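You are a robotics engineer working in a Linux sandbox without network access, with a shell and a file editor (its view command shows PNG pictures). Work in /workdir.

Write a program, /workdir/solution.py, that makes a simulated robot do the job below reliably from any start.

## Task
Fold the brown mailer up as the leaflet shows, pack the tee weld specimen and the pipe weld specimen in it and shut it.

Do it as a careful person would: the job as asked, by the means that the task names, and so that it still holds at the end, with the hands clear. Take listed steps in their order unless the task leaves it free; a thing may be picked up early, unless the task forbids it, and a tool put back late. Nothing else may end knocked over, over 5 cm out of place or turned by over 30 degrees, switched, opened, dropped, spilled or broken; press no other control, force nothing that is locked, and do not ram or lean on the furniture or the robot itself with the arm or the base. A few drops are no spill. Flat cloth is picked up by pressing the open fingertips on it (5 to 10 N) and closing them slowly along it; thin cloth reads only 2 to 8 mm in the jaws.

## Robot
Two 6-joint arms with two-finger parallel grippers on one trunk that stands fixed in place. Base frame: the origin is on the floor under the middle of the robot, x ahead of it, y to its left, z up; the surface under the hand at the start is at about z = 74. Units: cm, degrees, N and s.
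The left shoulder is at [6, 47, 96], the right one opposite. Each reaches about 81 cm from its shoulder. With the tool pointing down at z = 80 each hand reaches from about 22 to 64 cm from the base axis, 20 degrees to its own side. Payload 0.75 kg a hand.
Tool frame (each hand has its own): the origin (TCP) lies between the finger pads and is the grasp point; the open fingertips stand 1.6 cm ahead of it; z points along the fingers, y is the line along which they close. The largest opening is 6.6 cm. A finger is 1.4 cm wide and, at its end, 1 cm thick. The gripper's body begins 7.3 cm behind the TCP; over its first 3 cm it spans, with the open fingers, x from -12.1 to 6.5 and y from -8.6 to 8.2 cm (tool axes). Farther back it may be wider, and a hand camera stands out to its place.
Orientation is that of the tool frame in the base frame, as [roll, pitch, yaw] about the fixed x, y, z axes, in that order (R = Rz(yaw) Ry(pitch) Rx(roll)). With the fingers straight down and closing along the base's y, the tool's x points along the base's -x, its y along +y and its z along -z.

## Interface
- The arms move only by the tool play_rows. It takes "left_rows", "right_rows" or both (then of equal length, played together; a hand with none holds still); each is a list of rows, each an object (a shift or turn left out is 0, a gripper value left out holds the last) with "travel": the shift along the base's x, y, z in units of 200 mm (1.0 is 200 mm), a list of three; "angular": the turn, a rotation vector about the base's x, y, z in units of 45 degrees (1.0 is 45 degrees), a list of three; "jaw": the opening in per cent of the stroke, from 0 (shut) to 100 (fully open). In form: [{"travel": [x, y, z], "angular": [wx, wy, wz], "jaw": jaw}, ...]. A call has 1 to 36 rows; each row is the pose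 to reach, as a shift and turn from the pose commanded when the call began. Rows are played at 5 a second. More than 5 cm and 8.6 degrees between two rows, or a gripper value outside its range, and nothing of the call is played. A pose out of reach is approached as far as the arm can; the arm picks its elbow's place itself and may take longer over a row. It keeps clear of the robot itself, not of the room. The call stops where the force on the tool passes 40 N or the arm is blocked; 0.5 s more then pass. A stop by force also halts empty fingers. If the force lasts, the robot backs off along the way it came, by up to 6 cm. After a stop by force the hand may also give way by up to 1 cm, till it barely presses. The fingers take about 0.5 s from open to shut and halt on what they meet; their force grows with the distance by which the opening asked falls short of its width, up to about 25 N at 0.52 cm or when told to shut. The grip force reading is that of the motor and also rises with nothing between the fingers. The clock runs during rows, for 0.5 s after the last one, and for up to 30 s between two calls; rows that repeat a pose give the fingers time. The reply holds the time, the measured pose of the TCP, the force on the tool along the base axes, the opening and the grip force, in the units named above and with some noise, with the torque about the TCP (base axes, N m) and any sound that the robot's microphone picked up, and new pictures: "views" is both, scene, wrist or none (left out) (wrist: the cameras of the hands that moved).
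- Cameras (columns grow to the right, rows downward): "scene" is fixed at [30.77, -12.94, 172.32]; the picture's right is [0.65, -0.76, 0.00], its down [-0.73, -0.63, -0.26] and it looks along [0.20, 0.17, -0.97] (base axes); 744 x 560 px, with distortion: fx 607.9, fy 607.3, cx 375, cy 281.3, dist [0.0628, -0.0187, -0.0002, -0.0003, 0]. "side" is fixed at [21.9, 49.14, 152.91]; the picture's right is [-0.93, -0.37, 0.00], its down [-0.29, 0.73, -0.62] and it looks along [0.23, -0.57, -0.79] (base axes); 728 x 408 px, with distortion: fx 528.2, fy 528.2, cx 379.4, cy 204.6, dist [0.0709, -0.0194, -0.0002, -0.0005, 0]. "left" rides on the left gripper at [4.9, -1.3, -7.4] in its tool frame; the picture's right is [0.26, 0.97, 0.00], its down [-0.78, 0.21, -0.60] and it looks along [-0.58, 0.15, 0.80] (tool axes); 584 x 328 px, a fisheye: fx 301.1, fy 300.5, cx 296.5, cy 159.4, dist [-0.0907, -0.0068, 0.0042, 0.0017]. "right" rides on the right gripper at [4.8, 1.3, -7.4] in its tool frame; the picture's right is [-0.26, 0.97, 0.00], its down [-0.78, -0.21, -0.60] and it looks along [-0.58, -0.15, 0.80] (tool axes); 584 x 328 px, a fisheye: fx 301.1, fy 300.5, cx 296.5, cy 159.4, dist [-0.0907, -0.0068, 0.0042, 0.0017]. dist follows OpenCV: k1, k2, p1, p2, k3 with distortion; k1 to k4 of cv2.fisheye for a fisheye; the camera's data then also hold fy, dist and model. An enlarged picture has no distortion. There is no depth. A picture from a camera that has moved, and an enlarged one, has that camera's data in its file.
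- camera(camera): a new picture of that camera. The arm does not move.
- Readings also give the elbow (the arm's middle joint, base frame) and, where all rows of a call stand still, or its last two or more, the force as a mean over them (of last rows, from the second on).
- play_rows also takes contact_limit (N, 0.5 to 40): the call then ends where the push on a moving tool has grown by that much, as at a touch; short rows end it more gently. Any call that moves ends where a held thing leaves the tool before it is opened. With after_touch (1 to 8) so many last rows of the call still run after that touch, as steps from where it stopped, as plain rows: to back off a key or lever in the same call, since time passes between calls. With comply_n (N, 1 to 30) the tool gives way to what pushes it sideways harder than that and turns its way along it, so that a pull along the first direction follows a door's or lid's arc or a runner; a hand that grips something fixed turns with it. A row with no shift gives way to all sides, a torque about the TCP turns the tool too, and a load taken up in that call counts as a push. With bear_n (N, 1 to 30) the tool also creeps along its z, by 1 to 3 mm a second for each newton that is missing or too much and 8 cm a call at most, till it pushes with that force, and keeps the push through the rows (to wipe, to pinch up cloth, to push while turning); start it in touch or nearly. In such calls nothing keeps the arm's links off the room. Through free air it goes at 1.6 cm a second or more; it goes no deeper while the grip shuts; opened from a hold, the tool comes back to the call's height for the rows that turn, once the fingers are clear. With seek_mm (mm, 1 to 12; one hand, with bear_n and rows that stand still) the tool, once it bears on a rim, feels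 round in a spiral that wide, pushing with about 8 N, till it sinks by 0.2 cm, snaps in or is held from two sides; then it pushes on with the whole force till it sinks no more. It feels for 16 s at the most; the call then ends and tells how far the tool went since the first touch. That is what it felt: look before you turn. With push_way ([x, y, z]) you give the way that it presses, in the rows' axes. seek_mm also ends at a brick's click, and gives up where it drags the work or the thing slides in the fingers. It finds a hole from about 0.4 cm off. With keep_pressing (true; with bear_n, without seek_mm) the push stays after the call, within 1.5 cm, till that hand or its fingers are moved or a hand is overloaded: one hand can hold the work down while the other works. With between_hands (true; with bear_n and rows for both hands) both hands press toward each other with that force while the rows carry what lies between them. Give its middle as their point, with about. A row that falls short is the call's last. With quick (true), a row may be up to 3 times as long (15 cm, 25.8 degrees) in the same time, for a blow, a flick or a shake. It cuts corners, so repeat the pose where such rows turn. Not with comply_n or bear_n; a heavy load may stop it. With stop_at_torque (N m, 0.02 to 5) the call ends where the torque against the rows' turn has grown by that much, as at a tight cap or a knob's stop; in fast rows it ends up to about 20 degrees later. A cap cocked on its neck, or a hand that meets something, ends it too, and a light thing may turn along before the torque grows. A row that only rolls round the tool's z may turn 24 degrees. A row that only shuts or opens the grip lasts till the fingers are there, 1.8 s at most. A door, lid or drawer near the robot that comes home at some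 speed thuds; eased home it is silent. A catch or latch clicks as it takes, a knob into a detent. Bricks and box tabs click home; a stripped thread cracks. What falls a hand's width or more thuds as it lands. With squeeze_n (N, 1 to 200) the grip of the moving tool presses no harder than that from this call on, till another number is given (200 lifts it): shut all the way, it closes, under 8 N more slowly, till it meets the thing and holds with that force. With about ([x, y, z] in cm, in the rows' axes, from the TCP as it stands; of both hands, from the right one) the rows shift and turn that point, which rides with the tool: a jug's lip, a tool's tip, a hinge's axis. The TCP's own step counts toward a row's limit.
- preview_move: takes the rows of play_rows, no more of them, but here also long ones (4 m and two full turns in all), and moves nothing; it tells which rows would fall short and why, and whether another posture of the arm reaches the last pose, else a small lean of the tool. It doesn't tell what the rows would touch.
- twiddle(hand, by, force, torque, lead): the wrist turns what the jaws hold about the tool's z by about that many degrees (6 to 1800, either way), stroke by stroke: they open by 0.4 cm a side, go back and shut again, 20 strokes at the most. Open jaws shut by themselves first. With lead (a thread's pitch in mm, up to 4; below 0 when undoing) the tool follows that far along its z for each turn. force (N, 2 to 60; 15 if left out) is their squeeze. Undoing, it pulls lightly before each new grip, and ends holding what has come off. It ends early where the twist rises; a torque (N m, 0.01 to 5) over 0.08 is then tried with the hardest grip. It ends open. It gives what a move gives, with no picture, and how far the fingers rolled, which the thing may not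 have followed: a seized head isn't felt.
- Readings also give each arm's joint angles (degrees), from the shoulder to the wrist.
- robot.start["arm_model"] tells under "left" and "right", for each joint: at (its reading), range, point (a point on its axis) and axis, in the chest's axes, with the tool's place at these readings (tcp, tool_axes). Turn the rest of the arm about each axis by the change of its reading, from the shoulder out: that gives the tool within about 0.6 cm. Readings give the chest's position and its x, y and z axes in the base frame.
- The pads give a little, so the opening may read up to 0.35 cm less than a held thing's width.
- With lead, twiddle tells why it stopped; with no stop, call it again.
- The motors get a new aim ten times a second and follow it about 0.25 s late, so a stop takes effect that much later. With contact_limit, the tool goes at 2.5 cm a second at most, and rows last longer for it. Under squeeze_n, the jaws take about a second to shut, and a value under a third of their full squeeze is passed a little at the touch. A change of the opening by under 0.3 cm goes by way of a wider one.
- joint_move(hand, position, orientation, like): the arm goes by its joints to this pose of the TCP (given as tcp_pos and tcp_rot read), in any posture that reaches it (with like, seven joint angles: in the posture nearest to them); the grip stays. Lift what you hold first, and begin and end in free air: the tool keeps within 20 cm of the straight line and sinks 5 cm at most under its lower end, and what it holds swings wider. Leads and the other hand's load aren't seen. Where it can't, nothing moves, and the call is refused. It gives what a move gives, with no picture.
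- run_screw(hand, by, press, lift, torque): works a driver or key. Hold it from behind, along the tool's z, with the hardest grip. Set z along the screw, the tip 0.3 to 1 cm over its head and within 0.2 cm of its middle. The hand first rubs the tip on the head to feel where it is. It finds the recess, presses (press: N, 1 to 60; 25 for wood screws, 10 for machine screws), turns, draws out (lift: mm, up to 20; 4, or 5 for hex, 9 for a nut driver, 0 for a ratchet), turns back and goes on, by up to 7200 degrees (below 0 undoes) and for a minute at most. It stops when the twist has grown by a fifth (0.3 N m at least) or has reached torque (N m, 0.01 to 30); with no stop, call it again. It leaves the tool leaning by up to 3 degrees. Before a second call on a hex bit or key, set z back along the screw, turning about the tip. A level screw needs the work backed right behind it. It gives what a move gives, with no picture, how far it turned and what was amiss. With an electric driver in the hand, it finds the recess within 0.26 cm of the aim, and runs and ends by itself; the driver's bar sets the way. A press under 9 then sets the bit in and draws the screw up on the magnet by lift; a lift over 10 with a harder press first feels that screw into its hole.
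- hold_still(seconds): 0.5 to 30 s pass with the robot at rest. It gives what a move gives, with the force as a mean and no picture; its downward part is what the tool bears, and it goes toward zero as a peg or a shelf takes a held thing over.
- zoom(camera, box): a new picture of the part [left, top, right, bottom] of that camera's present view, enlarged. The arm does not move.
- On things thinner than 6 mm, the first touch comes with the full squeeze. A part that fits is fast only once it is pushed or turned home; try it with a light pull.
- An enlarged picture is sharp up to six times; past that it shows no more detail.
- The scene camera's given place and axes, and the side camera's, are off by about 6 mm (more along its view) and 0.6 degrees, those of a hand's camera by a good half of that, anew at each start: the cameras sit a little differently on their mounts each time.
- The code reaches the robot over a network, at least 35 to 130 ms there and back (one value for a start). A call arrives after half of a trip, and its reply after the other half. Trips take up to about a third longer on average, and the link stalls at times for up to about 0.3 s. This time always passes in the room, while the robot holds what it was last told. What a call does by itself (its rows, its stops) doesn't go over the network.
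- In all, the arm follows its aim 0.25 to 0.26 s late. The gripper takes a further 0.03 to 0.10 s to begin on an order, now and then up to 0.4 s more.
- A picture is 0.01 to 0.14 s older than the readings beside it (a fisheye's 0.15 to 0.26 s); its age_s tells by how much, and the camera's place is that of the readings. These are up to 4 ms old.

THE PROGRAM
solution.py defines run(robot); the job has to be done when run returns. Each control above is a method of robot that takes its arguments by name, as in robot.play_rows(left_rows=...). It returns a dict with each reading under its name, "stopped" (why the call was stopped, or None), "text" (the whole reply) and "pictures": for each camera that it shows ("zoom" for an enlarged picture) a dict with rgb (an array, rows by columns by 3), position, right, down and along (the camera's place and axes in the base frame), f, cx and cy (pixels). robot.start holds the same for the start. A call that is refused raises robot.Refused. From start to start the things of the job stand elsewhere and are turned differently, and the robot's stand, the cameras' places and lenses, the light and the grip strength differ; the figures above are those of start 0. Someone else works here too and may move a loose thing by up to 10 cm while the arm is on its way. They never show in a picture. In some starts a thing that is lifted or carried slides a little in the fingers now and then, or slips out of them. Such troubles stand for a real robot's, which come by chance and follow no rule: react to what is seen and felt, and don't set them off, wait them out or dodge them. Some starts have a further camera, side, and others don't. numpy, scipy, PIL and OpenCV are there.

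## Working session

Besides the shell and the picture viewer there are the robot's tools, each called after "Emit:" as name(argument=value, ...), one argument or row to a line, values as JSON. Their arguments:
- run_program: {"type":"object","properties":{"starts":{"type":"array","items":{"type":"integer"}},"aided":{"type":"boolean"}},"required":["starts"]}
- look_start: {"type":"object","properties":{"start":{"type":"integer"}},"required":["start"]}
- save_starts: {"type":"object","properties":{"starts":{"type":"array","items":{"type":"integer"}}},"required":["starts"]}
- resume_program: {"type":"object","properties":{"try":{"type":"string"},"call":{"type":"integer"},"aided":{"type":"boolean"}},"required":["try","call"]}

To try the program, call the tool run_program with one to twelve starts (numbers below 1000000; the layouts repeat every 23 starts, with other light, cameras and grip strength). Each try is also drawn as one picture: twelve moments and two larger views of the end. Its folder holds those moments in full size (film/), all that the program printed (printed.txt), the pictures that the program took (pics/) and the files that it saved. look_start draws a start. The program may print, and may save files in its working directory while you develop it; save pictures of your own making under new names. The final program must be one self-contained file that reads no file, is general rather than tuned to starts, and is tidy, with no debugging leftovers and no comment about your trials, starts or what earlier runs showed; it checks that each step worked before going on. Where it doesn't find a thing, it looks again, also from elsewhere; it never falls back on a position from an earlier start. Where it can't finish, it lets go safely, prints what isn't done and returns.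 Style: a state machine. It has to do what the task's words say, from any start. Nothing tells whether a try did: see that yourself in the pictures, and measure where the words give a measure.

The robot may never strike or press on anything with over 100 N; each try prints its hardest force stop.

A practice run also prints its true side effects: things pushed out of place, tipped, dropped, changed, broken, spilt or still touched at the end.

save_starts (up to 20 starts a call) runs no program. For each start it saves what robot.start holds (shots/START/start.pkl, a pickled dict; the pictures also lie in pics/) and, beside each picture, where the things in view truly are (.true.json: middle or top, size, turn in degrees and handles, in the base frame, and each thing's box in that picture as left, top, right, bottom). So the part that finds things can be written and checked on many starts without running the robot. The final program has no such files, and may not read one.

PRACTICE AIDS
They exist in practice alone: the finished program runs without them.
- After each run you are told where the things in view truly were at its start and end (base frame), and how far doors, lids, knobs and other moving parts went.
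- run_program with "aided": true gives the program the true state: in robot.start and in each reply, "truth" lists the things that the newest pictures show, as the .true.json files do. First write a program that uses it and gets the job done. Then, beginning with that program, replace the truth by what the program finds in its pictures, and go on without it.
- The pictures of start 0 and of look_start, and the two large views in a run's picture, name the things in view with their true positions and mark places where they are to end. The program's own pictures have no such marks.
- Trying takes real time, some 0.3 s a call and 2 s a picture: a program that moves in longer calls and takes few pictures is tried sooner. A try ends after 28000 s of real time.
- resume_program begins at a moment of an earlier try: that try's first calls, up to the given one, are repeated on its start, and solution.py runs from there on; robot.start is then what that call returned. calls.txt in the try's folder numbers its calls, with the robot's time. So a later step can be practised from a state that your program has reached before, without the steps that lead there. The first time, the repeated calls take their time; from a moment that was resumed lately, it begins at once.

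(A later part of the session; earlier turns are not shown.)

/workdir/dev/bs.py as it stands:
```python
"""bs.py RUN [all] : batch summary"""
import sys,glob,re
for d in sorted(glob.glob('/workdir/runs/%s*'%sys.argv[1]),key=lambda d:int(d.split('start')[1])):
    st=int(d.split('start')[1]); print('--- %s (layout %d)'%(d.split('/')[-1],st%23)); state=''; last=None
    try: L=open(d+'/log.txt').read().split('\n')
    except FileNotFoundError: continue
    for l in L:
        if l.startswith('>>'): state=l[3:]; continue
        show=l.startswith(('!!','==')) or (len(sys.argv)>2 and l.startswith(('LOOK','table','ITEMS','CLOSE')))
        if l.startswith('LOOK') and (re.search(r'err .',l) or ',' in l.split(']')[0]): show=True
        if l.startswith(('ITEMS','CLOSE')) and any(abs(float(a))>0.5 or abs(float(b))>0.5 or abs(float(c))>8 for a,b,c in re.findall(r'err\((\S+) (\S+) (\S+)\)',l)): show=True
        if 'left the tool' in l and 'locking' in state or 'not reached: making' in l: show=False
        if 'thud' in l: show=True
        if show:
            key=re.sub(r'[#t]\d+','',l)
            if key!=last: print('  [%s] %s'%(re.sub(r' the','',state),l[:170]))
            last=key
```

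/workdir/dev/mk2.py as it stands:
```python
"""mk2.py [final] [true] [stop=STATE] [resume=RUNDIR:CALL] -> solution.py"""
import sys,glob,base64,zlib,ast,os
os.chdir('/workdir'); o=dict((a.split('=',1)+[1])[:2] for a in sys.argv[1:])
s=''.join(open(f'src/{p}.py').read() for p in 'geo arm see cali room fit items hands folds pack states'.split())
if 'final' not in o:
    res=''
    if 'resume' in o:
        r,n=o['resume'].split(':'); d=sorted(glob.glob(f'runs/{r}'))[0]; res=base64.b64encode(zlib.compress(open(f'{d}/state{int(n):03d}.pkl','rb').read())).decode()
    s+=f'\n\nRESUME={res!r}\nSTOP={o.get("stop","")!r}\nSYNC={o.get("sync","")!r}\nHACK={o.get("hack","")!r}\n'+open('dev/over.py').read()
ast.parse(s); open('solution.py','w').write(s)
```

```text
truly, at the start (base frame, cm): brown mailer middle [35.1, -12.9, 74.1], turned -73.0 degrees; tee weld specimen middle [52.8, -26.3, 74.8], turned -75.0 degrees; brown mailer inside top [35.5, -12.8, 74.3], turned -73.0 degrees; pipe weld specimen middle [49.8, 17.4, 74.8], turned 11.0 degrees; brown mailer right wall top middle [39.7, -27.8, 74.1], turned to -0.0 degrees (shut 90.0, open 0.0); brown mailer right inner wall middle [40.6, -30.9, 74.1], turned to -0.0 degrees (shut 90.0, open 0.0); brown mailer right outer wall middle [38.7, -24.7, 74.1], turned to -0.0 degrees (shut 90.0, open 0.0); brown mailer right back ear middle [46.0, -21.4, 74.1], turned to 0.0 degrees (shut 90.0, open 0.0); brown mailer right front ear middle [30.8, -26.0, 74.1], turned to -0.0 degrees (shut 90.0, open 0.0); brown mailer right lid wing middle [53.5, -18.2, 74.1], turned to 0.0 degrees (shut 90.0, open 0.0); brown mailer back wall middle [42.9, -10.6, 74.1], turned to -0.0 degrees (shut 90.0, open 0.0); brown mailer front wall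 middle [27.4, -15.3, 74.1], turned to 0.0 degrees (shut 90.0, open 0.0); brown mailer left inner wall middle [29.7, 5.0, 74.1], turned to -0.0 degrees (shut 90.0, open 0.0); brown mailer left wall top middle [30.6, 2.0, 74.1], turned to -0.0 degrees (shut 90.0, open 0.0); brown mailer left outer wall middle [31.5, -1.2, 74.1], turned to -0.0 degrees (shut 90.0, open 0.0); brown mailer left front ear middle [24.2, -4.5, 74.1], turned to -0.0 degrees (shut 90.0, open 0.0)
truly, at the end (base frame, cm): brown mailer middle [37.0, 0.5, 74.1], turned -91.0 degrees; tee weld specimen middle [36.9, -2.8, 75.1], turned 178.0 degrees; brown mailer inside top [37.4, 0.5, 74.3], turned -91.0 degrees; pipe weld specimen middle [36.2, 3.7, 75.1], turned -6.0 degrees; brown mailer left wall top middle [37.2, 9.5, 80.1], turned to 81.9 degrees (shut 90.0, open 0.0); brown mailer right wall top middle [36.8, -8.5, 80.1], turned to 82.4 degrees (shut 90.0, open 0.0); brown mailer left front ear middle [34.3, 9.6, 77.0], turned to 89.4 degrees (shut 90.0, open 0.0); brown mailer left outer wall middle [37.2, 9.8, 77.1], turned to 89.6 degrees (shut 90.0, open 0.0); brown mailer left inner wall middle [37.2, 9.1, 77.3], turned to 97.3 degrees (shut 90.0, open 0.0); brown mailer right front ear middle [33.9, -8.5, 77.0], turned to 89.4 degrees (shut 90.0, open 0.0); brown mailer right outer wall middle [36.8, -8.9, 77.1], turned to 89.6 degrees (shut 90.0, open 0.0); brown mailer left lid wing middle [37.3, 8.5, 77.7], turned to 94.5 degrees (shut 90.0, open 0.0); brown mailer right inner wall middle [36.8, -8.2, 77.3], turned to 96.8 degrees (shut 90.0, open 0.0); brown mailer right lid wing middle [37.0, -7.6, 77.7], turned to 93.2 degrees (shut 90.0, open 0.0); brown mailer left back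 ear middle [40.1, 9.4, 76.9], turned to 89.5 degrees (shut 90.0, open 0.0); brown mailer right back ear middle [39.7, -8.6, 76.9], turned to 89.5 degrees (shut 90.0, open 0.0)
truly, parts that move: brown mailer right wall top turns from 90 (shut) to 0 (open) degrees: -0 at the start, -0 to 99 on the way, 82.4 at the end; brown mailer right inner wall turns from 90 (shut) to 0 (open) degrees: -0 at the start, -0 to 109.1 on the way, 96.8 at the end; brown mailer right outer wall turns from 90 (shut) to 0 (open) degrees: -0 at the start, -0.1 to 90.4 on the way, 89.6 at the end; brown mailer right back ear turns from 90 (shut) to 0 (open) degrees: 0 at the start, -27.8 to 146 on the way, 89.5 at the end; brown mailer right front ear turns from 90 (shut) to 0 (open) degrees: -0 at the start, -49.2 to 142.8 on the way, 89.4 at the end; brown mailer right lid wing turns from 90 (shut) to 0 (open) degrees: 0 at the start, -15.5 to 159.3 on the way, 93.2 at the end; brown mailer back wall turns from 90 (shut) to 0 (open) degrees: -0 at the start, -0 to 148.1 on the way, 91 at the end; brown mailer front wall turns from 90 (shut) to 0 (open) degrees: 0 at the start, 0 to 153.8 on the way, 89.4 at the end

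start 321: the program ran to its end; ended at 1126 s after 501 calls; force stops 0; side effects: none; picture: runs/086_start321/film.png
truly, at the start (base frame, cm): brown mailer middle [33.3, 7.0, 74.1], turned -60.0 degrees; tee weld specimen middle [58.5, -15.7, 74.8], turned -97.0 degrees; brown mailer inside top [33.6, 7.2, 74.3], turned -60.0 degrees; pipe weld specimen middle [57.7, 33.8, 74.8], turned 127.0 degrees; monitor power key middle [49.2, -64.4, 102.2], slid to -0.0 (shut 0.0, open 0.2); brown mailer left lid wing middle [41.9, 24.1, 74.1], turned to 0.0 degrees (shut 90.0, open 0.0); brown mailer left back ear middle [34.5, 20.8, 74.1], turned to 0.0 degrees (shut 90.0, open 0.0); brown mailer tuck flap middle [53.7, 19.0, 74.1], turned to -0.0 degrees (shut 90.0, open 0.0); brown mailer lid middle [47.1, 15.2, 74.1], turned to -0.0 degrees (shut 90.0, open 0.0); brown mailer back wall middle [40.3, 11.1, 74.1], turned to -0.0 degrees (shut 90.0, open 0.0); brown mailer left wall top middle [25.4, 20.5, 74.1], turned to -0.0 degrees (shut 90.0, open 0.0); brown mailer left outer wall middle [27.1, 17.6, 74.1], turned to -0.0 degrees (shut 90.0, open 0.0); brown mailer left inner wall middle [23.8, 23.2, 74.1], turned to -0.0 degrees (shut 90.0, open 0.0); screen lift column middle [41.3, -94.7, 93.3], slid to -0.0 (shut -5.0, open 15.0); teaching monitor middle [32.7, -91.5, 121.9], turned to 0.0 degrees (shut -8.0, open 3.0); brown mailer right lid wing middle [52.4, 6.3, 74.1], turned to 0.0 degrees (shut 90.0, open 0.0)
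truly, at the end (base frame, cm): brown mailer middle [37.8, 0.0, 74.1], turned -89.0 degrees; tee weld specimen middle [37.3, -3.4, 75.1], turned -180.0 degrees; brown mailer inside top [38.2, 0.0, 74.3], turned -89.0 degrees; pipe weld specimen middle [36.4, 3.1, 75.1], turned 110.0 degrees; brown mailer left wall top middle [37.7, 9.0, 80.1], turned to 83.0 degrees (shut 90.0, open 0.0); brown mailer right wall top middle [37.9, -9.1, 80.1], turned to 85.4 degrees (shut 90.0, open 0.0); brown mailer left front ear middle [34.7, 8.9, 77.0], turned to 89.4 degrees (shut 90.0, open 0.0); brown mailer left outer wall middle [37.7, 9.3, 77.1], turned to 89.6 degrees (shut 90.0, open 0.0); brown mailer left lid wing middle [37.8, 8.2, 77.7], turned to 89.0 degrees (shut 90.0, open 0.0); brown mailer left inner wall middle [37.7, 8.6, 77.3], turned to 96.3 degrees (shut 90.0, open 0.0); brown mailer right front ear middle [34.9, -9.1, 77.0], turned to 89.4 degrees (shut 90.0, open 0.0); brown mailer right outer wall middle [37.9, -9.4, 77.1], turned to 89.5 degrees (shut 90.0, open 0.0); brown mailer left back ear middle [40.5, 9.0, 76.9], turned to 89.5 degrees (shut 90.0, open 0.0); brown mailer right lid wing middle [38.0, -8.3, 77.7], turned to 89.0 degrees (shut 90.0, open 0.0); brown mailer right inner wall middle [37.9, -8.7, 77.2], turned to 93.8 degrees (shut 90.0, open 0.0); brown mailer right back ear middle [40.7, -9.0, 76.9], turned to 89.5 degrees (shut 90.0, open 0.0)
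truly, parts that move: monitor power key slides from 0 (shut) to 2 (open) mm: -0 at the start, -0 to -0 on the way, -0 at the end; brown mailer left lid wing turns from 90 (shut) to 0 (open) degrees: 0 at the start, 0 to 154.8 on the way, 89 at the end; brown mailer left back ear turns from 90 (shut) to 0 (open) degrees: 0 at the start, -26.7 to 144.6 on the way, 89.5 at the end; brown mailer tuck flap turns from 90 (shut) to 0 (open) degrees: -0 at the start, -1.1 to 109.3 on the way, 88.2 at the end; brown mailer lid turns from 90 (shut) to 0 (open) degrees: -0 at the start, -0 to 91.5 on the way, 91.3 at the end; brown mailer back wall turns from 90 (shut) to 0 (open) degrees: -0 at the start, -0 to 147.4 on the way, 91.2 at the end; brown mailer left wall top turns from 90 (shut) to 0 (open) degrees: -0 at the start, -0.7 to 97.8 on the way, 83 at the end; brown mailer left outer wall turns from 90 (shut) to 0 (open) degrees: -0 at the start, -0.1 to 90 on the way, 89.6 at the end

start 322: the program ran to its end; ended at 1151 s after 517 calls; force stops 0; side effects: none; picture: runs/086_start322/film.png
truly, at the start (base frame, cm): brown mailer middle [35.8, 0.3, 74.1], turned -89.0 degrees; tee weld specimen middle [47.6, -25.2, 74.8], turned -33.0 degrees; brown mailer inside top [36.2, 0.3, 74.3], turned -89.0 degrees; pipe weld specimen middle [61.1, 22.3, 74.8], turned 99.0 degrees; brown mailer right inner wall middle [36.2, -18.5, 74.1], turned to 0.0 degrees (shut 90.0, open 0.0); brown mailer right wall top middle [36.1, -15.3, 74.1], turned to -0.0 degrees (shut 90.0, open 0.0); brown mailer right outer wall middle [36.1, -12.0, 74.1], turned to -0.0 degrees (shut 90.0, open 0.0); brown mailer left wall top middle [35.5, 15.8, 74.1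], turned to -0.0 degrees (shut 90.0, open 0.0); brown mailer left outer wall middle [35.6, 12.6, 74.1], turned to -0.0 degrees (shut 90.0, open 0.0); brown mailer left inner wall middle [35.5, 19.0, 74.1], turned to -0.0 degrees (shut 90.0, open 0.0); brown mailer left front ear middle [27.7, 11.3, 74.1], turned to -0.0 degrees (shut 90.0, open 0.0); brown mailer right front ear middle [28.1, -11.1, 74.1], turned to -0.0 degrees (shut 90.0, open 0.0); brown mailer right back ear middle [44.0, -10.8, 74.1], turned to 0.0 degrees (shut 90.0, open 0.0); brown mailer left back ear middle [43.6, 11.7, 74.1], turned to 0.0 degrees (shut 90.0, open 0.0); brown mailer front wall middle [27.8, 0.1, 74.1], turned to -0.0 degrees (shut 90.0, open 0.0); brown mailer right lid wing middle [52.1, -9.8, 74.1], turned to 0.0 degrees (shut 90.0, open 0.0)
truly, at the end (base frame, cm): brown mailer middle [36.7, 0.5, 74.1], turned -89.0 degrees; tee weld specimen middle [35.8, -3.2, 75.1], turned -89.0 degrees; brown mailer inside top [37.1, 0.5, 74.3], turned -89.0 degrees; pipe weld specimen middle [35.5, 3.6, 75.1], turned 88.0 degrees; brown mailer left wall top middle [36.5, 9.5, 80.1], turned to 84.9 degrees (shut 90.0, open 0.0); brown mailer right wall top middle [36.9, -8.6, 80.1], turned to 84.4 degrees (shut 90.0, open 0.0); brown mailer left front ear middle [33.5, 9.4, 77.0], turned to 89.4 degrees (shut 90.0, open 0.0); brown mailer left outer wall middle [36.4, 9.8, 77.1], turned to 89.5 degrees (shut 90.0, open 0.0); brown mailer left inner wall middle [36.5, 9.1, 77.2], turned to 94.4 degrees (shut 90.0, open 0.0); brown mailer left lid wing middle [36.6, 8.4, 77.7], turned to 95.9 degrees (shut 90.0, open 0.0); brown mailer right front ear middle [34.0, -8.6, 77.0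], turned to 89.4 degrees (shut 90.0, open 0.0); brown mailer right outer wall middle [36.9, -8.9, 77.1], turned to 89.6 degrees (shut 90.0, open 0.0); brown mailer left back ear middle [39.3, 9.5, 76.9], turned to 89.5 degrees (shut 90.0, open 0.0); brown mailer right inner wall middle [36.9, -8.2, 77.3], turned to 94.9 degrees (shut 90.0, open 0.0); brown mailer right lid wing middle [37.0, -7.7, 77.7], turned to 90.6 degrees (shut 90.0, open 0.0); brown mailer right back ear middle [39.7, -8.5, 76.9], turned to 89.5 degrees (shut 90.0, open 0.0)
truly, parts that move: brown mailer right inner wall turns from 90 (shut) to 0 (open) degrees: 0 at the start, 0 to 110.2 on the way, 94.9 at the end; brown mailer right wall top turns from 90 (shut) to 0 (open) degrees: -0 at the start, -0 to 98.5 on the way, 84.4 at the end; brown mailer right outer wall turns from 90 (shut) to 0 (open) degrees: -0 at the start, -0 to 90.3 on the way, 89.6 at the end; brown mailer left wall top turns from 90 (shut) to 0 (open) degrees: -0 at the start, -0.8 to 98.6 on the way, 84.9 at the end; brown mailer left outer wall turns from 90 (shut) to 0 (open) degrees: -0 at the start, -0.1 to 90.3 on the way, 89.5 at the end; brown mailer left inner wall turns from 90 (shut) to 0 (open) degrees: -0 at the start, -0 to 111.2 on the way, 94.4 at the end; brown mailer left front ear turns from 90 (shut) to 0 (open) degrees: -0 at the start, -43.5 to 149.8 on the way, 89.4 at the end; brown mailer right front ear turns from 90 (shut) to 0 (open) degrees: -0 at the start, -43.5 to 150.4 on the way, 89.4 at the end

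start 323: the program ran to its end; ended at 1240 s after 549 calls; force stops 0; side effects: none; picture: runs/086_start323/film.png
truly, at the start (base frame, cm): brown mailer middle [26.6, -9.1, 74.1], turned -60.0 degrees; tee weld specimen middle [42.5, -25.8, 74.8], turned -11.0 degrees; brown mailer inside top [26.9, -8.9, 74.3], turned -60.0 degrees; pipe weld specimen middle [40.9, 13.0, 74.8], turned -51.0 degrees; brown mailer left lid wing middle [35.2, 8.0, 74.1], turned to 0.0 degrees (shut 90.0, open 0.0); brown mailer left back ear middle [27.8, 4.7, 74.1], turned to 0.0 degrees (shut 90.0, open 0.0); brown mailer lid middle [40.4, -1.0, 74.1], turned to -0.0 degrees (shut 90.0, open 0.0); brown mailer back wall middle [33.6, -5.0, 74.1], turned to -0.0 degrees (shut 90.0, open 0.0); brown mailer tuck flap middle [46.9, 2.9, 74.1], turned to -0.0 degrees (shut 90.0, open 0.0); brown mailer left outer wall middle [20.4, 1.6, 74.1], turned to -0.0 degrees (shut 90.0, open 0.0); brown mailer left wall top middle [18.7, 4.4, 74.1], turned to -0.0 degrees (shut 90.0, open 0.0); brown mailer right inner wall middle [36.0, -25.3, 74.1], turned to -0.0 degrees (shut 90.0, open 0.0); brown mailer right wall top middle [34.4, -22.5, 74.1], turned to -0.0 degrees (shut 90.0, open 0.0); brown mailer left inner wall middle [17.1, 7.2, 74.1], turned to -0.0 degrees (shut 90.0, open 0.0); brown mailer right lid wing middle [45.7, -9.9, 74.1], turned to 0.0 degrees (shut 90.0, open 0.0); brown mailer right outer wall middle [32.8, -19.7, 74.1], turned to -0.0 degrees (shut 90.0, open 0.0)
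truly, at the end (base frame, cm): brown mailer middle [38.0, 0.4, 74.1], turned -89.0 degrees; tee weld specimen middle [37.2, -2.8, 75.1], turned -90.0 degrees; brown mailer inside top [38.4, 0.4, 74.3], turned -89.0 degrees; pipe weld specimen middle [37.2, 3.9, 75.1], turned -62.0 degrees; brown mailer left wall top middle [37.9, 9.5, 80.1], turned to 83.9 degrees (shut 90.0, open 0.0); brown mailer right wall top middle [38.1, -8.6, 80.1], turned to 82.6 degrees (shut 90.0, open 0.0); brown mailer left outer wall middle [37.9, 9.8, 77.1], turned to 89.6 degrees (shut 90.0, open 0.0); brown mailer left inner wall middle [37.9, 9.1, 77.3], turned to 95.4 degrees (shut 90.0, open 0.0); brown mailer left lid wing middle [38.0, 8.6, 77.7], turned to 91.6 degrees (shut 90.0, open 0.0); brown mailer right front ear middle [35.1, -8.6, 77.0], turned to 89.4 degrees (shut 90.0, open 0.0); brown mailer right outer wall middle [38.1, -8.9, 77.1], turned to 89.6 degrees (shut 90.0, open 0.0); brown mailer left back ear middle [40.7, 9.5, 76.9], turned to 89.5 degrees (shut 90.0, open 0.0); brown mailer right inner wall middle [38.1, -8.2, 77.3], turned to 96.6 degrees (shut 90.0, open 0.0); brown mailer right lid wing middle [38.2, -7.5, 77.7], turned to 96.5 degrees (shut 90.0, open 0.0); brown mailer right back ear middle [40.9, -8.5, 76.9], turned to 89.5 degrees (shut 90.0, open 0.0); brown mailer lid middle [38.0, 0.4, 79.8], turned to 91.6 degrees (shut 90.0, open 0.0)
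truly, parts that move: brown mailer left lid wing turns from 90 (shut) to 0 (open) degrees: 0 at the start, 0 to 156.2 on the way, 91.6 at the end; brown mailer left back ear turns from 90 (shut) to 0 (open) degrees: 0 at the start, -33.9 to 146 on the way, 89.5 at the end; brown mailer lid turns from 90 (shut) to 0 (open) degrees: -0 at the start, -0.4 to 91.6 on the way, 91.6 at the end; brown mailer back wall turns from 90 (shut) to 0 (open) degrees: -0 at the start, -0 to 149.6 on the way, 91.1 at the end; brown mailer tuck flap turns from 90 (shut) to 0 (open) degrees: -0 at the start, -1 to 120.1 on the way, 88 at the end; brown mailer left outer wall turns from 90 (shut) to 0 (open) degrees: -0 at the start, -0.1 to 90.4 on the way, 89.6 at the end; brown mailer left wall top turns from 90 (shut) to 0 (open) degrees: -0 at the start, -0 to 99.3 on the way, 83.9 at the end; brown mailer right inner wall turns from 90 (shut) to 0 (open) degrees: -0 at the start, -0 to 111 on the way, 96.6 at the end
```

```bash
cd /workdir; for d in runs/086_start*; do echo $d $(grep -h "== " $d/log.txt | cut -c1-110); done; python3 dev/bs.py 086 | cut -c1-150 | awk '!s[substr($0,1,70)]++' | grep -v "LOOK\|== DONE\|squaring" | head -60; rm -rf w/src_086; cp -r src w/src_086
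```

```text
runs/086_start312 == DONE t1105 {'lid': 91.6, 'tuck': 87.9, 'front': 89.4, 'back': 91.1}
runs/086_start313 == DONE t1140 {'lid': 91.4, 'tuck': 88.1, 'front': 89.2, 'back': 91.2}
runs/086_start314 == DONE t1048 {'lid': 91.7, 'tuck': 87.9, 'front': 89.2, 'back': 91.0}
runs/086_start315 == DONE t1039 {'lid': 91.3, 'tuck': 88.2, 'front': 89.2, 'back': 91.2}
runs/086_start316 == DONE t1038 {'lid': 91.4, 'tuck': 88.1, 'front': 89.2, 'back': 91.2}
runs/086_start317 == DONE t1111 {'lid': 91.6, 'tuck': 87.9, 'front': 89.2, 'back': 91.0}
runs/086_start318 == DONE t1154 {'lid': 91.5, 'tuck': 88.0, 'front': 89.1, 'back': 91.1}
runs/086_start319 == DONE t1041 {'lid': 91.5, 'tuck': 88.1, 'front': 89.2, 'back': 91.1}
runs/086_start320 == DONE t1078 {'lid': 91.6, 'tuck': 88.0, 'front': 89.4, 'back': 91.0}
runs/086_start321 == DONE t1092 {'lid': 91.3, 'tuck': 88.2, 'front': 89.1, 'back': 91.2}
runs/086_start322 == DONE t1117 {'lid': 91.6, 'tuck': 88.0, 'front': 89.4, 'back': 91.1}
runs/086_start323 == DONE t1206 {'lid': 91.6, 'tuck': 88.0, 'front': 89.1, 'back': 91.1}
--- 086_start312 (layout 13)
  [raising a wing #112 t174] !! not reached: raising a wing
  [shutting lid #501 t1044] !! #510 stopped in row 8 (right hand): the held thing left the tool; the commanded pose is now the []
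--- 086_start313 (layout 14)
  [raising a wing #120 t188] !! not reached: raising a wing
--- 086_start314 (layout 15)
  [packing pipe specimen #361 t788] CLOSE #364 pipe(54.1 36.9 0) m0.16 err(0.6 0.2 0)
  [packing pipe specimen #361 t788] CLOSE #367 pipe(54.2 36.9 0) m0.15 err(0.7 0.2 0)
--- 086_start315 (layout 16)
--- 086_start316 (layout 17)
--- 086_start317 (layout 18)
--- 086_start318 (layout 19)
  [raising a wing #106 t160] !! not reached: raising a wing
  [folding back wall #232 t413] !! not reached: folding the back wall
--- 086_start319 (layout 20)
  [raising a wing #88 t128] !! not reached: raising a wing
  [packing pipe specimen #373 t802] CLOSE #376 pipe(54.9 23.7 0) m0.22 err(0.6 -0.0 0)
  [packing pipe specimen #373 t802] CLOSE #379 pipe(55.0 23.7 0) m0.18 err(0.7 -0.0 0)
--- 086_start320 (layout 21)
  [raising a wing #117 t173] !! not reached: raising a wing
--- 086_start321 (layout 22)
  [packing pipe specimen #372 t810] CLOSE #378 pipe(50.1 32.4 0) m0.21 err(0.6 0.3 0)
--- 086_start322 (layout 0)
  [raising a wing #93 t143] !! not reached: raising a wing
  [packing tee specimen #342 t746] CLOSE #348 err(9 9 9) none
  [packing tee specimen #342 t746] !! trouble: the tee specimen is not where it was seen @ ['pack', 'pick']
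  [packing tee specimen #342 t746] !! not reached: packing the tee specimen
--- 086_start323 (layout 1)
  [making room #90 t134] CLOSE #96 err(9 9 9) none
  [folding back wall #224 t407] !! not reached: folding the back wall
  [locking right side #323 t707] !! trouble: the right hand cannot reach [44.4  0.3 78. ] @ ['lock_side', 'straighten_back', 'plan']
  [locking right side #323 t707] !! not reached: locking the right side
  [shutting lid #523 t1147] !! #530 stopped in row 8 (right hand): the held thing left the tool; the commanded pose is now the []
```

```bash
cd /workdir && python3 dev/mk2.py final && wc solution.py && sed -n 1,520p solution.py
```

```text
  2108  13350 104147 solution.py
"""Folds the brown mailer, packs the two weld specimens in it and shuts it."""
import copy
import re
from collections import Counter, namedtuple
from contextlib import suppress
from functools import partial

import cv2
import numpy as np
from scipy.optimize import least_squares
from scipy.spatial import cKDTree
from scipy.spatial.transform import Rotation

HANDS = ('left', 'right')
TABLE = 74.0
EYE = np.eye(3)
X, Y, Z = EYE


# ---------------------------------------------------------------- geometry

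def vec(*a):
    return np.array(a, float)


def unit(v):
    v = np.asarray(v, float)
    return v / np.linalg.norm(v)


def rot(axis, degrees):
    """Rotation about a unit axis."""
    x, y, z = axis
    K = np.array([[0, -z, y], [z, 0, -x], [-y, x, 0]])
    a = np.radians(degrees)
    return EYE + np.sin(a) * K + (1 - np.cos(a)) * (K @ K)


def rot_of(v):
    return Rotation.from_rotvec(v).as_matrix()


def rotvec(R):
    return Rotation.from_matrix(R).as_rotvec()


def from_euler(angles):
    return Rotation.from_euler('xyz', angles, degrees=True).as_matrix()


def sind(a):
    return np.sin(np.radians(a))


def cosd(a):
    return np.cos(np.radians(a))


def wrap(a):
    return (a + 180.0) % 360.0 - 180.0


def span(a, b, step=8):
    """Even steps from a to b, without a itself."""
    return np.linspace(a, b, 1 + max(1, int(np.ceil(abs(b - a) / step))))[1:]


class View:
    """A picture with its camera; the pose (position, axes) may be corrected."""

    def __init__(self, picture):
        self.rgb = picture['rgb']
        self.h, self.w = self.rgb.shape[:2]
        self.position = vec(*picture['position'])
        axes = np.array([picture['right'], picture['down'], picture['along']], float).T
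        u, _, vt = np.linalg.svd(axes)
        self.axes = u @ vt
        self.f = vec(picture['f'], picture.get('fy') or picture['f'])
        self.c = vec(picture['cx'], picture['cy'])
        self.fisheye = picture.get('model') == 'fisheye'
        self.dist = picture.get('dist')

    def pixels(self, d):
        """Pixels of points given in the camera's axes."""
        k = self.dist
        if self.fisheye:
            r = np.maximum(np.hypot(d[..., 0], d[..., 1]), 1e-9)
            t = np.minimum(np.arctan2(r, d[..., 2]), 1.7)
            t2 = t * t
            s = t * (1 + t2 * (k[0] + t2 * (k[1] + t2 * (k[2] + t2 * k[3])))) / r
        else:
            s = 1 / np.maximum(d[..., 2], 0.5)
            if k is not None:
                r2 = np.minimum((d[..., 0] ** 2 + d[..., 1] ** 2) * s * s, 1.5)
                s = s * (1 + r2 * (k[0] + r2 * (k[1] + r2 * k[4])))
        return self.c + self.f * d[..., :2] * s[..., None]

    def project(self, points):
        return self.pixels((np.asarray(points, float) - self.position) @ self.axes)

    def rays(self, pixels):
        """Unit directions, in the base frame, of the rays through pixels."""
        m = (np.asarray(pixels, float) - self.c) / self.f
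        rd = np.maximum(np.linalg.norm(m, axis=-1), 1e-9)
        k, r = self.dist, rd
        for _ in range(8 if k is not None else 0):
            r2 = r * r
            last = r2 * (k[2] + r2 * k[3]) if self.fisheye else r2 * k[4]
            r = rd / (1 + r2 * (k[0] + r2 * (k[1] + last)))
        t = r if self.fisheye else np.arctan(r)
        d = np.concatenate([m * (np.sin(t) / rd)[..., None], np.cos(t)[..., None]], -1)
        return d @ self.axes.T

    def on_plane(self, pixels, z):
        d = self.rays(pixels)
        return self.position + d * ((z - self.position[2]) / np.minimum(d[..., 2], -1e-3))[..., None]

    def inside(self, pixels, margin=0):
        return ((pixels[..., 0] >= margin) & (pixels[..., 0] <= self.w - 1 - margin)
                & (pixels[..., 1] >= margin) & (pixels[..., 1] <= self.h - 1 - margin))


def sample(image, pixels):
    p = np.asarray(pixels, np.float32)
    flat = p.reshape(-1, p.shape[-2], 2) if p.ndim > 2 else p[None]
    out = cv2.remap(image, flat[..., 0], flat[..., 1], cv2.INTER_LINEAR, borderMode=cv2.BORDER_REPLICATE)
    return out.reshape(p.shape[:-1] + image.shape[2:])


# ---------------------------------------------------------------- the mailer's blank
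# Box frame: origin on the table under the floor's middle, x along the floor's long side, y toward the lid.

CARD = 0.3
HALF_X, HALF_Y, WALL = 9.34, 5.14, 5.9
EAR_X, WING_X, WING = 9.0, 8.21, 4.94
SIDES = (('R', 1), ('L', -1))


def sided(s, *names):
    return [name + ('R' if s > 0 else 'L') for name in names]


def make_panels():
    """name -> (parent, hinge point, hinge axis, outline); a positive angle folds up and inward."""
    def both(half):
        return half + [(-x, y) for x, y in half[::-1]]

    def arc(cx, cy, r, a0, a1, n):
        return [(cx + r * cosd(a), cy + r * sind(a)) for a in np.linspace(a0, a1, n)]

    panels = {
        'floor': (None, (0, 5.14), -X, both([(9.34, -5.14), (9.34, 5.14)])),
        'front': ('floor', (0, -5.14), -X, [(-9.0, -5.14), (-9.0, -11.0)] + arc(0, -11.0, 1.1, 180, 0, 5)
                  + [(9.0, -11.0), (9.0, -5.14)]),
        'back': ('floor', (0, 5.14), X, both([(9.0, 5.14), (9.0, 11.04)])),
        'lid': ('back', (0, 11.04), X, both([(8.21, 11.04), (8.21, 21.0)])),
        'tuck': ('lid', (0, 21.0), X, both([(7.74, 21.0)] + arc(5.54, 23.97, 2.2, 0, 90, 4))),
    }
    ear = [(9.0, 5.47), (13.3, 5.47), (13.72, 5.9), (13.72, 9.22), (11.25, 10.66), (9.0, 10.83)]
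    wing = [(8.21, 11.33), (9.05, 11.43), (9.87, 11.78), (10.5, 12.2), (11.6, 13.25), (12.42, 14.3),
            (13.15, 15.52), (13.15, 18.48), (8.21, 20.33)]
    inner = [(15.89, -4.83), (21.6, -4.53), (21.6, -1.0), (21.9, -0.75), (21.9, 0.75), (21.6, 1.0),
             (21.6, 4.53), (15.89, 4.83)]
    for name, s in SIDES:
        def side(parent, x, outline, flip=1):
            return parent, (s * x, 0), -s * Y, [(s * a, flip * b) for a, b in outline][::s * flip]
        panels['fear' + name] = side('front', 9.0, ear, -1)
        panels['bear' + name] = side('back', 9.0, ear)
        panels['wing' + name] = side('lid', 8.21, wing)
        panels['outer' + name] = side('floor', 9.34, [(9.34, -5.28), (15.23, -5.28), (15.23, 5.28), (9.34, 5.28)])
        panels['top' + name] = side('outer' + name, 15.23, [(15.23, -4.87), (15.89, -4.87), (15.89, 4.87), (15.23, 4.87)])
        panels['inner' + name] = side('top' + name, 15.89, inner)
    return panels


PANELS = make_panels()
NAMES = list(PANELS)
MID = CARD / 2


def placements(angles):
    """name -> (R, t) that take a panel's flat coordinates to the box frame. The floor may be tipped on its back edge."""
    out = {}
    for name, (parent, point, axis, _) in PANELS.items():
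        Rp, tp = out[parent] if parent else (EYE, MID * Z)
        R = rot(axis, angles.get(name, 0.0))
        p = vec(*point, 0)
        out[name] = (Rp @ R, tp + Rp @ (p - R @ p))
    return out


def edge_points(outline, spacing):
    """Points along an outline with their outward normals."""
    points, normals = [], []
    poly = np.array(outline, float)
    for a, b in zip(poly, np.roll(poly, -1, 0)):
        length = np.linalg.norm(b - a)
        n = max(1, int(round(length / spacing)))
        d = (b - a) / length
        for f in (np.arange(n) + 0.5) / n:
            points.append([*(a + (b - a) * f), 0])
            normals.append([d[1], -d[0], 0])
    return np.array(points), np.array(normals)


def within(outline, points):
    """Which of the plane's points lie inside an outline."""
    a = np.array(outline, float)
    b = np.roll(a, -1, 0)
    x, y = points[:, :1], points[:, 1:2]
    crosses = (a[:, 1] > y) != (b[:, 1] > y)
    at = a[:, 0] + (y - a[:, 1]) * (b[:, 0] - a[:, 0]) / np.where(b[:, 1] == a[:, 1], 1e-9, b[:, 1] - a[:, 1])
    return (crosses & (x < at)).sum(1) % 2 == 1


def flat_rim(spacing):
    """The flat blank's outer edge: points and normals."""
    parts = [edge_points(p[3], spacing) for p in PANELS.values()]
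    points, normals = (np.concatenate(a) for a in zip(*parts))
    free = np.ones(len(points), bool)
    for panel in PANELS.values():
        for d in (0.1, 0.5, 0.9):
            free &= ~within(panel[3], points + d * normals)
    return points[free], normals[free]


# ---------------------------------------------------------------- arms
# A hand's pose is (tip, R): the point between the fingers' ends and the tool's axes, both as they truly are.

JOINTS = [0, 1, 3, 4, 5, 6]
HOME = vec(55, 20, 75, 0, 85, 55)
TIP = 1.6
OPEN = 6.6
DOWN = np.diag([-1.0, 1.0, -1.0])


class Trouble(Exception):
    """A step could not be carried out as planned."""


def one_row(a, b):
    """The pose b, or as much of the way from a to it as a row may go."""
    turn = rotvec(b[1] @ a[1].T)
    share = 1 / max(1, np.linalg.norm(b[0] - a[0]) / 4.6, np.degrees(np.linalg.norm(turn)) / 8.3)
    return a[0] + share * (b[0] - a[0]), rot_of(share * turn) @ a[1]


class Arm:
    """Kinematics of one arm, with the errors of its readings and of its servos."""

    def __init__(self, name, start):
        self.name = name
        self.side = 1 if name == 'left' else -1
        model = start['arm_model'][name]
        origin, axes = vec(*start['chest position']), np.array(start['chest axes'], float).T
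        self.axes = np.array([unit(axes @ model['axis'][j]) for j in JOINTS])
        self.points = np.array([origin + axes @ model['point'][j] for j in JOINTS])
        self.q0 = vec(*model['at'])[JOINTS]
        self.low, self.high = np.array(model['range'], float)[JOINTS].T
        u, _, vt = np.linalg.svd(axes @ np.array(model['tool_axes'], float).T)
        self.R0 = u @ vt
        self.tip0 = origin + axes @ model['tcp'] + TIP * self.R0[:, 2]
        self.offset = np.zeros(6)                   # true minus read joint angles
        self.mount = np.zeros(6)                    # error of the hand camera's place, tool axes
        self.way = np.zeros(6)                      # the way each joint last turned
        self.trim = np.zeros(6)                     # what the servo model leaves over, here and now
        self.jaw = OPEN
        self.take(start)
        self.order = self.read
        self.rest_here()

    def take(self, reply):
        R = from_euler(reply[self.name + '_tcp_rot'])
        self.read = (vec(*reply[self.name + '_tcp_pos']) + TIP * R[:, 2], R)
        self.q = vec(*reply[self.name + '_joint angles'])[JOINTS]
        self.gap = reply[self.name + '_finger_gap']

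    def rest_here(self):
        self.aim_q = self.q + self.offset
        self.aim = self.pose()

    def chain(self, q):
        """Tip, tool axes, and each joint's axis and a point on it."""
        R, t = EYE, np.zeros(3)
        axes, points = np.empty((6, 3)), np.empty((6, 3))
        for j in range(6):
            axes[j], points[j] = R @ self.axes[j], R @ self.points[j] + t
            R = R @ rot(self.axes[j], q[j] - self.q0[j])
            t = points[j] - R @ self.points[j]
        return R @ self.tip0 + t, R @ self.R0, axes, points

    def correction(self, q, offset):
        """The rigid move (R, t) that takes a read place of the hand to the true one."""
        p0, R0 = self.chain(q)[:2]
        p1, R1 = self.chain(q + offset)[:2]
        D = R1 @ R0.T
        return D, p1 - D @ p0

    def pose(self):
        D, t = self.correction(self.q, self.offset)
        return D @ self.read[0] + t, D @ self.read[1]

    def solve(self, tip, R, seed=None, margin=1.0):
        """True joint angles for a pose, or None where it is out of reach."""
        q = (self.aim_q if seed is None else seed).copy()
        for _ in range(40):
            p, Rq, axes, points = self.chain(q)
            error = np.r_[tip - p, 15 * rotvec(R @ Rq.T)]
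            if np.abs(error).max() < 0.003:
                if seed is HOME:
                    q[3:] = wrap(q[3:] if q[4] > 0 else q[3:] * (1, -1, 1) + (180, 0, 180))
                    return self.solve(tip, R, q, margin)
                read = q - self.offset
                ok = np.all(read > self.low + margin) and np.all(read < self.high - margin) and read[2] > 20
                return q if ok else None
            J = np.r_[np.cross(axes, p - points).T, 15 * axes.T]
            step = np.degrees(np.linalg.solve(J.T @ J + 0.05 * np.eye(6), J.T @ error))
            q += step * min(1, 20 / np.abs(step).max())
        return None

    def weight(self, q):
        """Rough torque of the arm's own weight about each joint, N m."""
        p, R, axes, points = self.chain(q)
        masses = ((0.8, (points[1] + points[2]) / 2, 1), (0.45, (points[2] + points[3]) / 2, 2),
                  (0.4, (points[3] + points[4]) / 2, 3), (0.7, p + R @ vec(-1, 0, -11.6), 5))
        torque = np.zeros(6)
        for m, centre, last in masses:
            n = last + 1
            torque[:n] += (axes[:n] * np.cross(centre - points[:n], -0.098 * m * Z)).sum(1)
        return torque

    def order_for(self, q, way):
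        """The pose to command so that the joints truly come to rest at q."""
        load = self.weight(q)
        sag = vec(0, 0.43, 0, 0, 0, 0) + vec(0, 0.09, 0.17, 0.15, 0.3, 0) * load
        friction = vec(0.1, 0.03, 0, 0.05, 0.1, 0.12) + vec(0, 0.1, 0.11, 0.2, 0.2, 0) * np.abs(load)
        return self.chain(q - self.offset - sag + friction * way + self.trim)[:2]

    def softness(self, q):
        """How readily the hand gives way upward: 1 with the arm reaching well out, less near the shoulder."""
        p, _, axes, points = self.chain(q)
        return np.clip(np.sum(np.cross(axes, p - points)[1:3, 2] ** 2) / 3000, 0.55, 1)

    def error(self):
        return self.pose()[0] - self.aim[0]

    def between(self, a, b, f):
        """The stop a share f along a leg: the tip goes straight and the wrist's joints turn evenly."""
        tip, jaw, q = (a[i] + f * (b[i] - a[i]) for i in (0, 2, 3))
        for _ in range(12):
            p, R, axes, points = self.chain(q)
            error = tip - p
            if np.abs(error).max() < 0.003:
                return tip, R, jaw, q
            q[:3] += np.clip(np.degrees(np.linalg.solve(np.cross(axes[:3], p - points[:3]).T, error)), -10, 10)
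        raise Trouble('the %s hand cannot pass %s' % (self.name, np.round(tip, 1)))


class Body:
    """Both arms and the cameras."""

    def __init__(self, robot):
        self.robot = robot
        self.reply = robot.start
        self.arms = {h: Arm(h, robot.start) for h in HANDS}
        self.left, self.right = self.arms['left'], self.arms['right']
        self.clicks = 0
        self.moved = []                             # the arms that moved last

    def take(self, reply):
        self.reply = reply
        self.clicks += 'click' in reply['text']
        for arm in self.arms.values():
            arm.take(reply)
        return reply

    def send(self, arm, q):
        """Sends an arm to joint angles; this also fixes the commanded pose anew."""
        arm.trim[:] = 0
        p, R = arm.order = arm.order_for(q, arm.way)
        arm.aim_q, arm.aim = q, arm.chain(q)[:2]
        self.take(self.robot.joint_move(
            hand=arm.name, position=(p - TIP * R[:, 2]).tolist(), like=np.insert(q - arm.offset, 2, 0).tolist(),
            orientation=Rotation.from_matrix(R).as_euler('xyz', degrees=True).tolist()))

    def recover(self, arm):
        """After a stop, tells an arm to stay where it is."""
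        arm.way = np.zeros(6)
        try:
            self.send(arm, arm.q + arm.offset)
        except self.robot.Refused:
            arm.order = arm.read
            arm.rest_here()

    def jump(self, arm, tip, R):
        """Goes by the joints to a pose in free air."""
        q = arm.solve(tip, R, HOME)
        if q is None:
            raise Trouble('the %s hand cannot reach its place' % arm.name)
        arm.way = np.sign(q - arm.aim_q)
        self.send(arm, q)
        if self.reply['stopped']:
            self.recover(arm)
            raise Trouble('the %s arm was stopped on its way' % arm.name)

    def plan(self, paths, speed=None):
        """The stops (tip, R, jaw, joints) along waypoints (tip, R, jaw), in which None keeps the last value.

        paths: arm -> waypoints. Without a speed it is a move through free air, on which the wrist may unwind.
        """
        keys = {}
        for arm, path in paths.items():
            keys[arm] = [(*arm.aim, arm.jaw, arm.aim_q)]
            for point in path:
                last = keys[arm][-1]
                tip, R, jaw = (old if new is None else new for new, old in zip((*point, None, None), last[:3]))
                q = arm.solve(tip, R, last[3] if speed else HOME)
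                if q is None:
                    raise Trouble('the %s hand cannot reach %s' % (arm.name, np.round(tip, 1)))
                keys[arm].append((tip, R, jaw, q))
        speed = speed or 16.0
        stops = {arm: [] for arm in keys}
        for i in range(1, max(len(k) for k in keys.values())):
            ends = {arm: [k[min(j, len(k) - 1)] for j in (i - 1, i)] for arm, k in keys.items()}
            need = 1
            for arm, (a, b) in ends.items():
                axes = [arm.chain(a[3] + f * (b[3] - a[3]))[1] for f in np.linspace(0, 1, 7)]
                turn = 6 * max(np.degrees(np.linalg.norm(rotvec(B @ A.T))) for A, B in zip(axes, axes[1:]))
                need = max(need, np.linalg.norm(b[0] - a[0]) / (speed / 5), abs(b[2] - a[2]) / (speed / 4),
                           turn / min(speed / 2, 7.0), np.abs(b[3] - a[3]).max() / 9)
            n = int(np.ceil(need - 1e-6))
            for arm, (a, b) in ends.items():
                stops[arm] += [arm.between(a, b, (k + 1) / n) for k in range(n)]
        return stops

    def move(self, paths, speed=None, hold=0, **options):
        return self.follow(self.plan(paths, speed), hold, **options)

    def go(self, arm, *path, **options):
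        return self.move({arm: path}, **options)

    def follow(self, stops, hold=0, **options):
        steps, count = {}, max(map(len, stops.values())) + hold
        for arm, row in stops.items():
            if np.linalg.norm(row[-1][0] - arm.aim[0]) > 12:
                arm.trim[:] = 0
            order, way, turned, steps[arm] = arm.order, arm.way, arm.aim_q, []
            for tip, R, jaw, q in row + row[-1:] * (count - len(row)):
                moved = np.abs(q - turned) > 0.05
                way, turned = np.where(moved, np.sign(q - turned), way), np.where(moved, q, turned)
                order = one_row(order, arm.order_for(q, way))
                steps[arm].append((order, jaw, (tip, R), q, way))
        return self.play(steps, **options)

    def creep(self, arm, shift, rows):
        """Shifts a hand slowly and evenly, taking up the joints' friction on the way."""
        (tip, R), q0, way0 = arm.aim, arm.aim_q, arm.way
        q = arm.solve(tip + shift, R)
        if q is None:
            raise Trouble('the %s hand cannot reach %s' % (arm.name, np.round(tip + shift, 1)))
        way = np.where(np.abs(q - q0) > 0.05, np.sign(q - q0), way0)
        return self.play({arm: [(arm.order_for(q0 + f * (q - q0), way0 + f * (way - way0)), arm.jaw,
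                                 (tip + f * shift, R), q0 + f * (q - q0), way) for f in np.linspace(0, 1, rows + 1)[1:]]})

    def play(self, steps, carrying=False, **options):
        """Plays the steps. Card that slides in the fingers stops a call; that matters only when carrying."""
        count, done, slips, self.moved = len(next(iter(steps.values()))), 0, 0, list(steps)
        while done < count:
            size = int(np.ceil((count - done) / np.ceil((count - done) / 36)))
            rows = {}
            for arm, part in steps.items():
                p0, R0 = arm.order
                rows[arm.name + '_rows'] = [
                    dict(travel=((p - TIP * R[:, 2] - p0 + TIP * R0[:, 2]) / 20).tolist(),
                         angular=(np.degrees(rotvec(R @ R0.T)) / 45).tolist(),
                         jaw=float(np.clip(100 * jaw / OPEN, 0, 100))) for (p, R), jaw, *_ in part[done:done + size]]
            reply = self.take(self.robot.play_rows(**rows, **options))
            stopped = reply['stopped']
            row = re.search(r'row (\d+)', stopped or '')
            done += min(int(row.group(1)), size) if row else size
            for arm, part in steps.items():
                arm.order, arm.jaw, arm.aim, arm.aim_q, arm.way = part[done - 1]
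            if stopped or 'out of reach' in reply['text']:
                slid = 'left the tool' in (stopped or '')
                for arm in steps if slid else self.arms.values():
                    self.recover(arm)
                slips += 1
                if carrying or slips > 4 or not slid:
                    raise Trouble(stopped or 'a pose was out of reach')
                done -= 1
        return self.reply

    def settle(self, *arms, within=0.12):
        """In free air, corrects what the servos fall short of their aim."""
        self.wait()
        for _ in range(3):
            steps = {}
            for arm in arms:
                q = arm.solve(*arm.pose(), margin=-5)
                if q is None or np.linalg.norm(arm.error()) < within:
                    continue
                short = np.clip(arm.aim_q - q, -0.7, 0.7)
                short[np.abs(short) < 0.06] = 0
                arm.trim += 0.8 * short
                way = np.where(short != 0, np.sign(short), arm.way)
                steps[arm] = [(arm.order_for(arm.aim_q, way), arm.jaw, arm.aim, arm.aim_q, way)] * 3
            if not steps:
                break
            self.play(steps)

    def wait(self, seconds=0.5):
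        self.take(self.robot.hold_still(seconds=seconds))

    def picture(self, camera):
        return self.robot.camera(camera=camera)['pictures'][camera]


# ---------------------------------------------------------------- seeing the flat blank

def colours(view):
```

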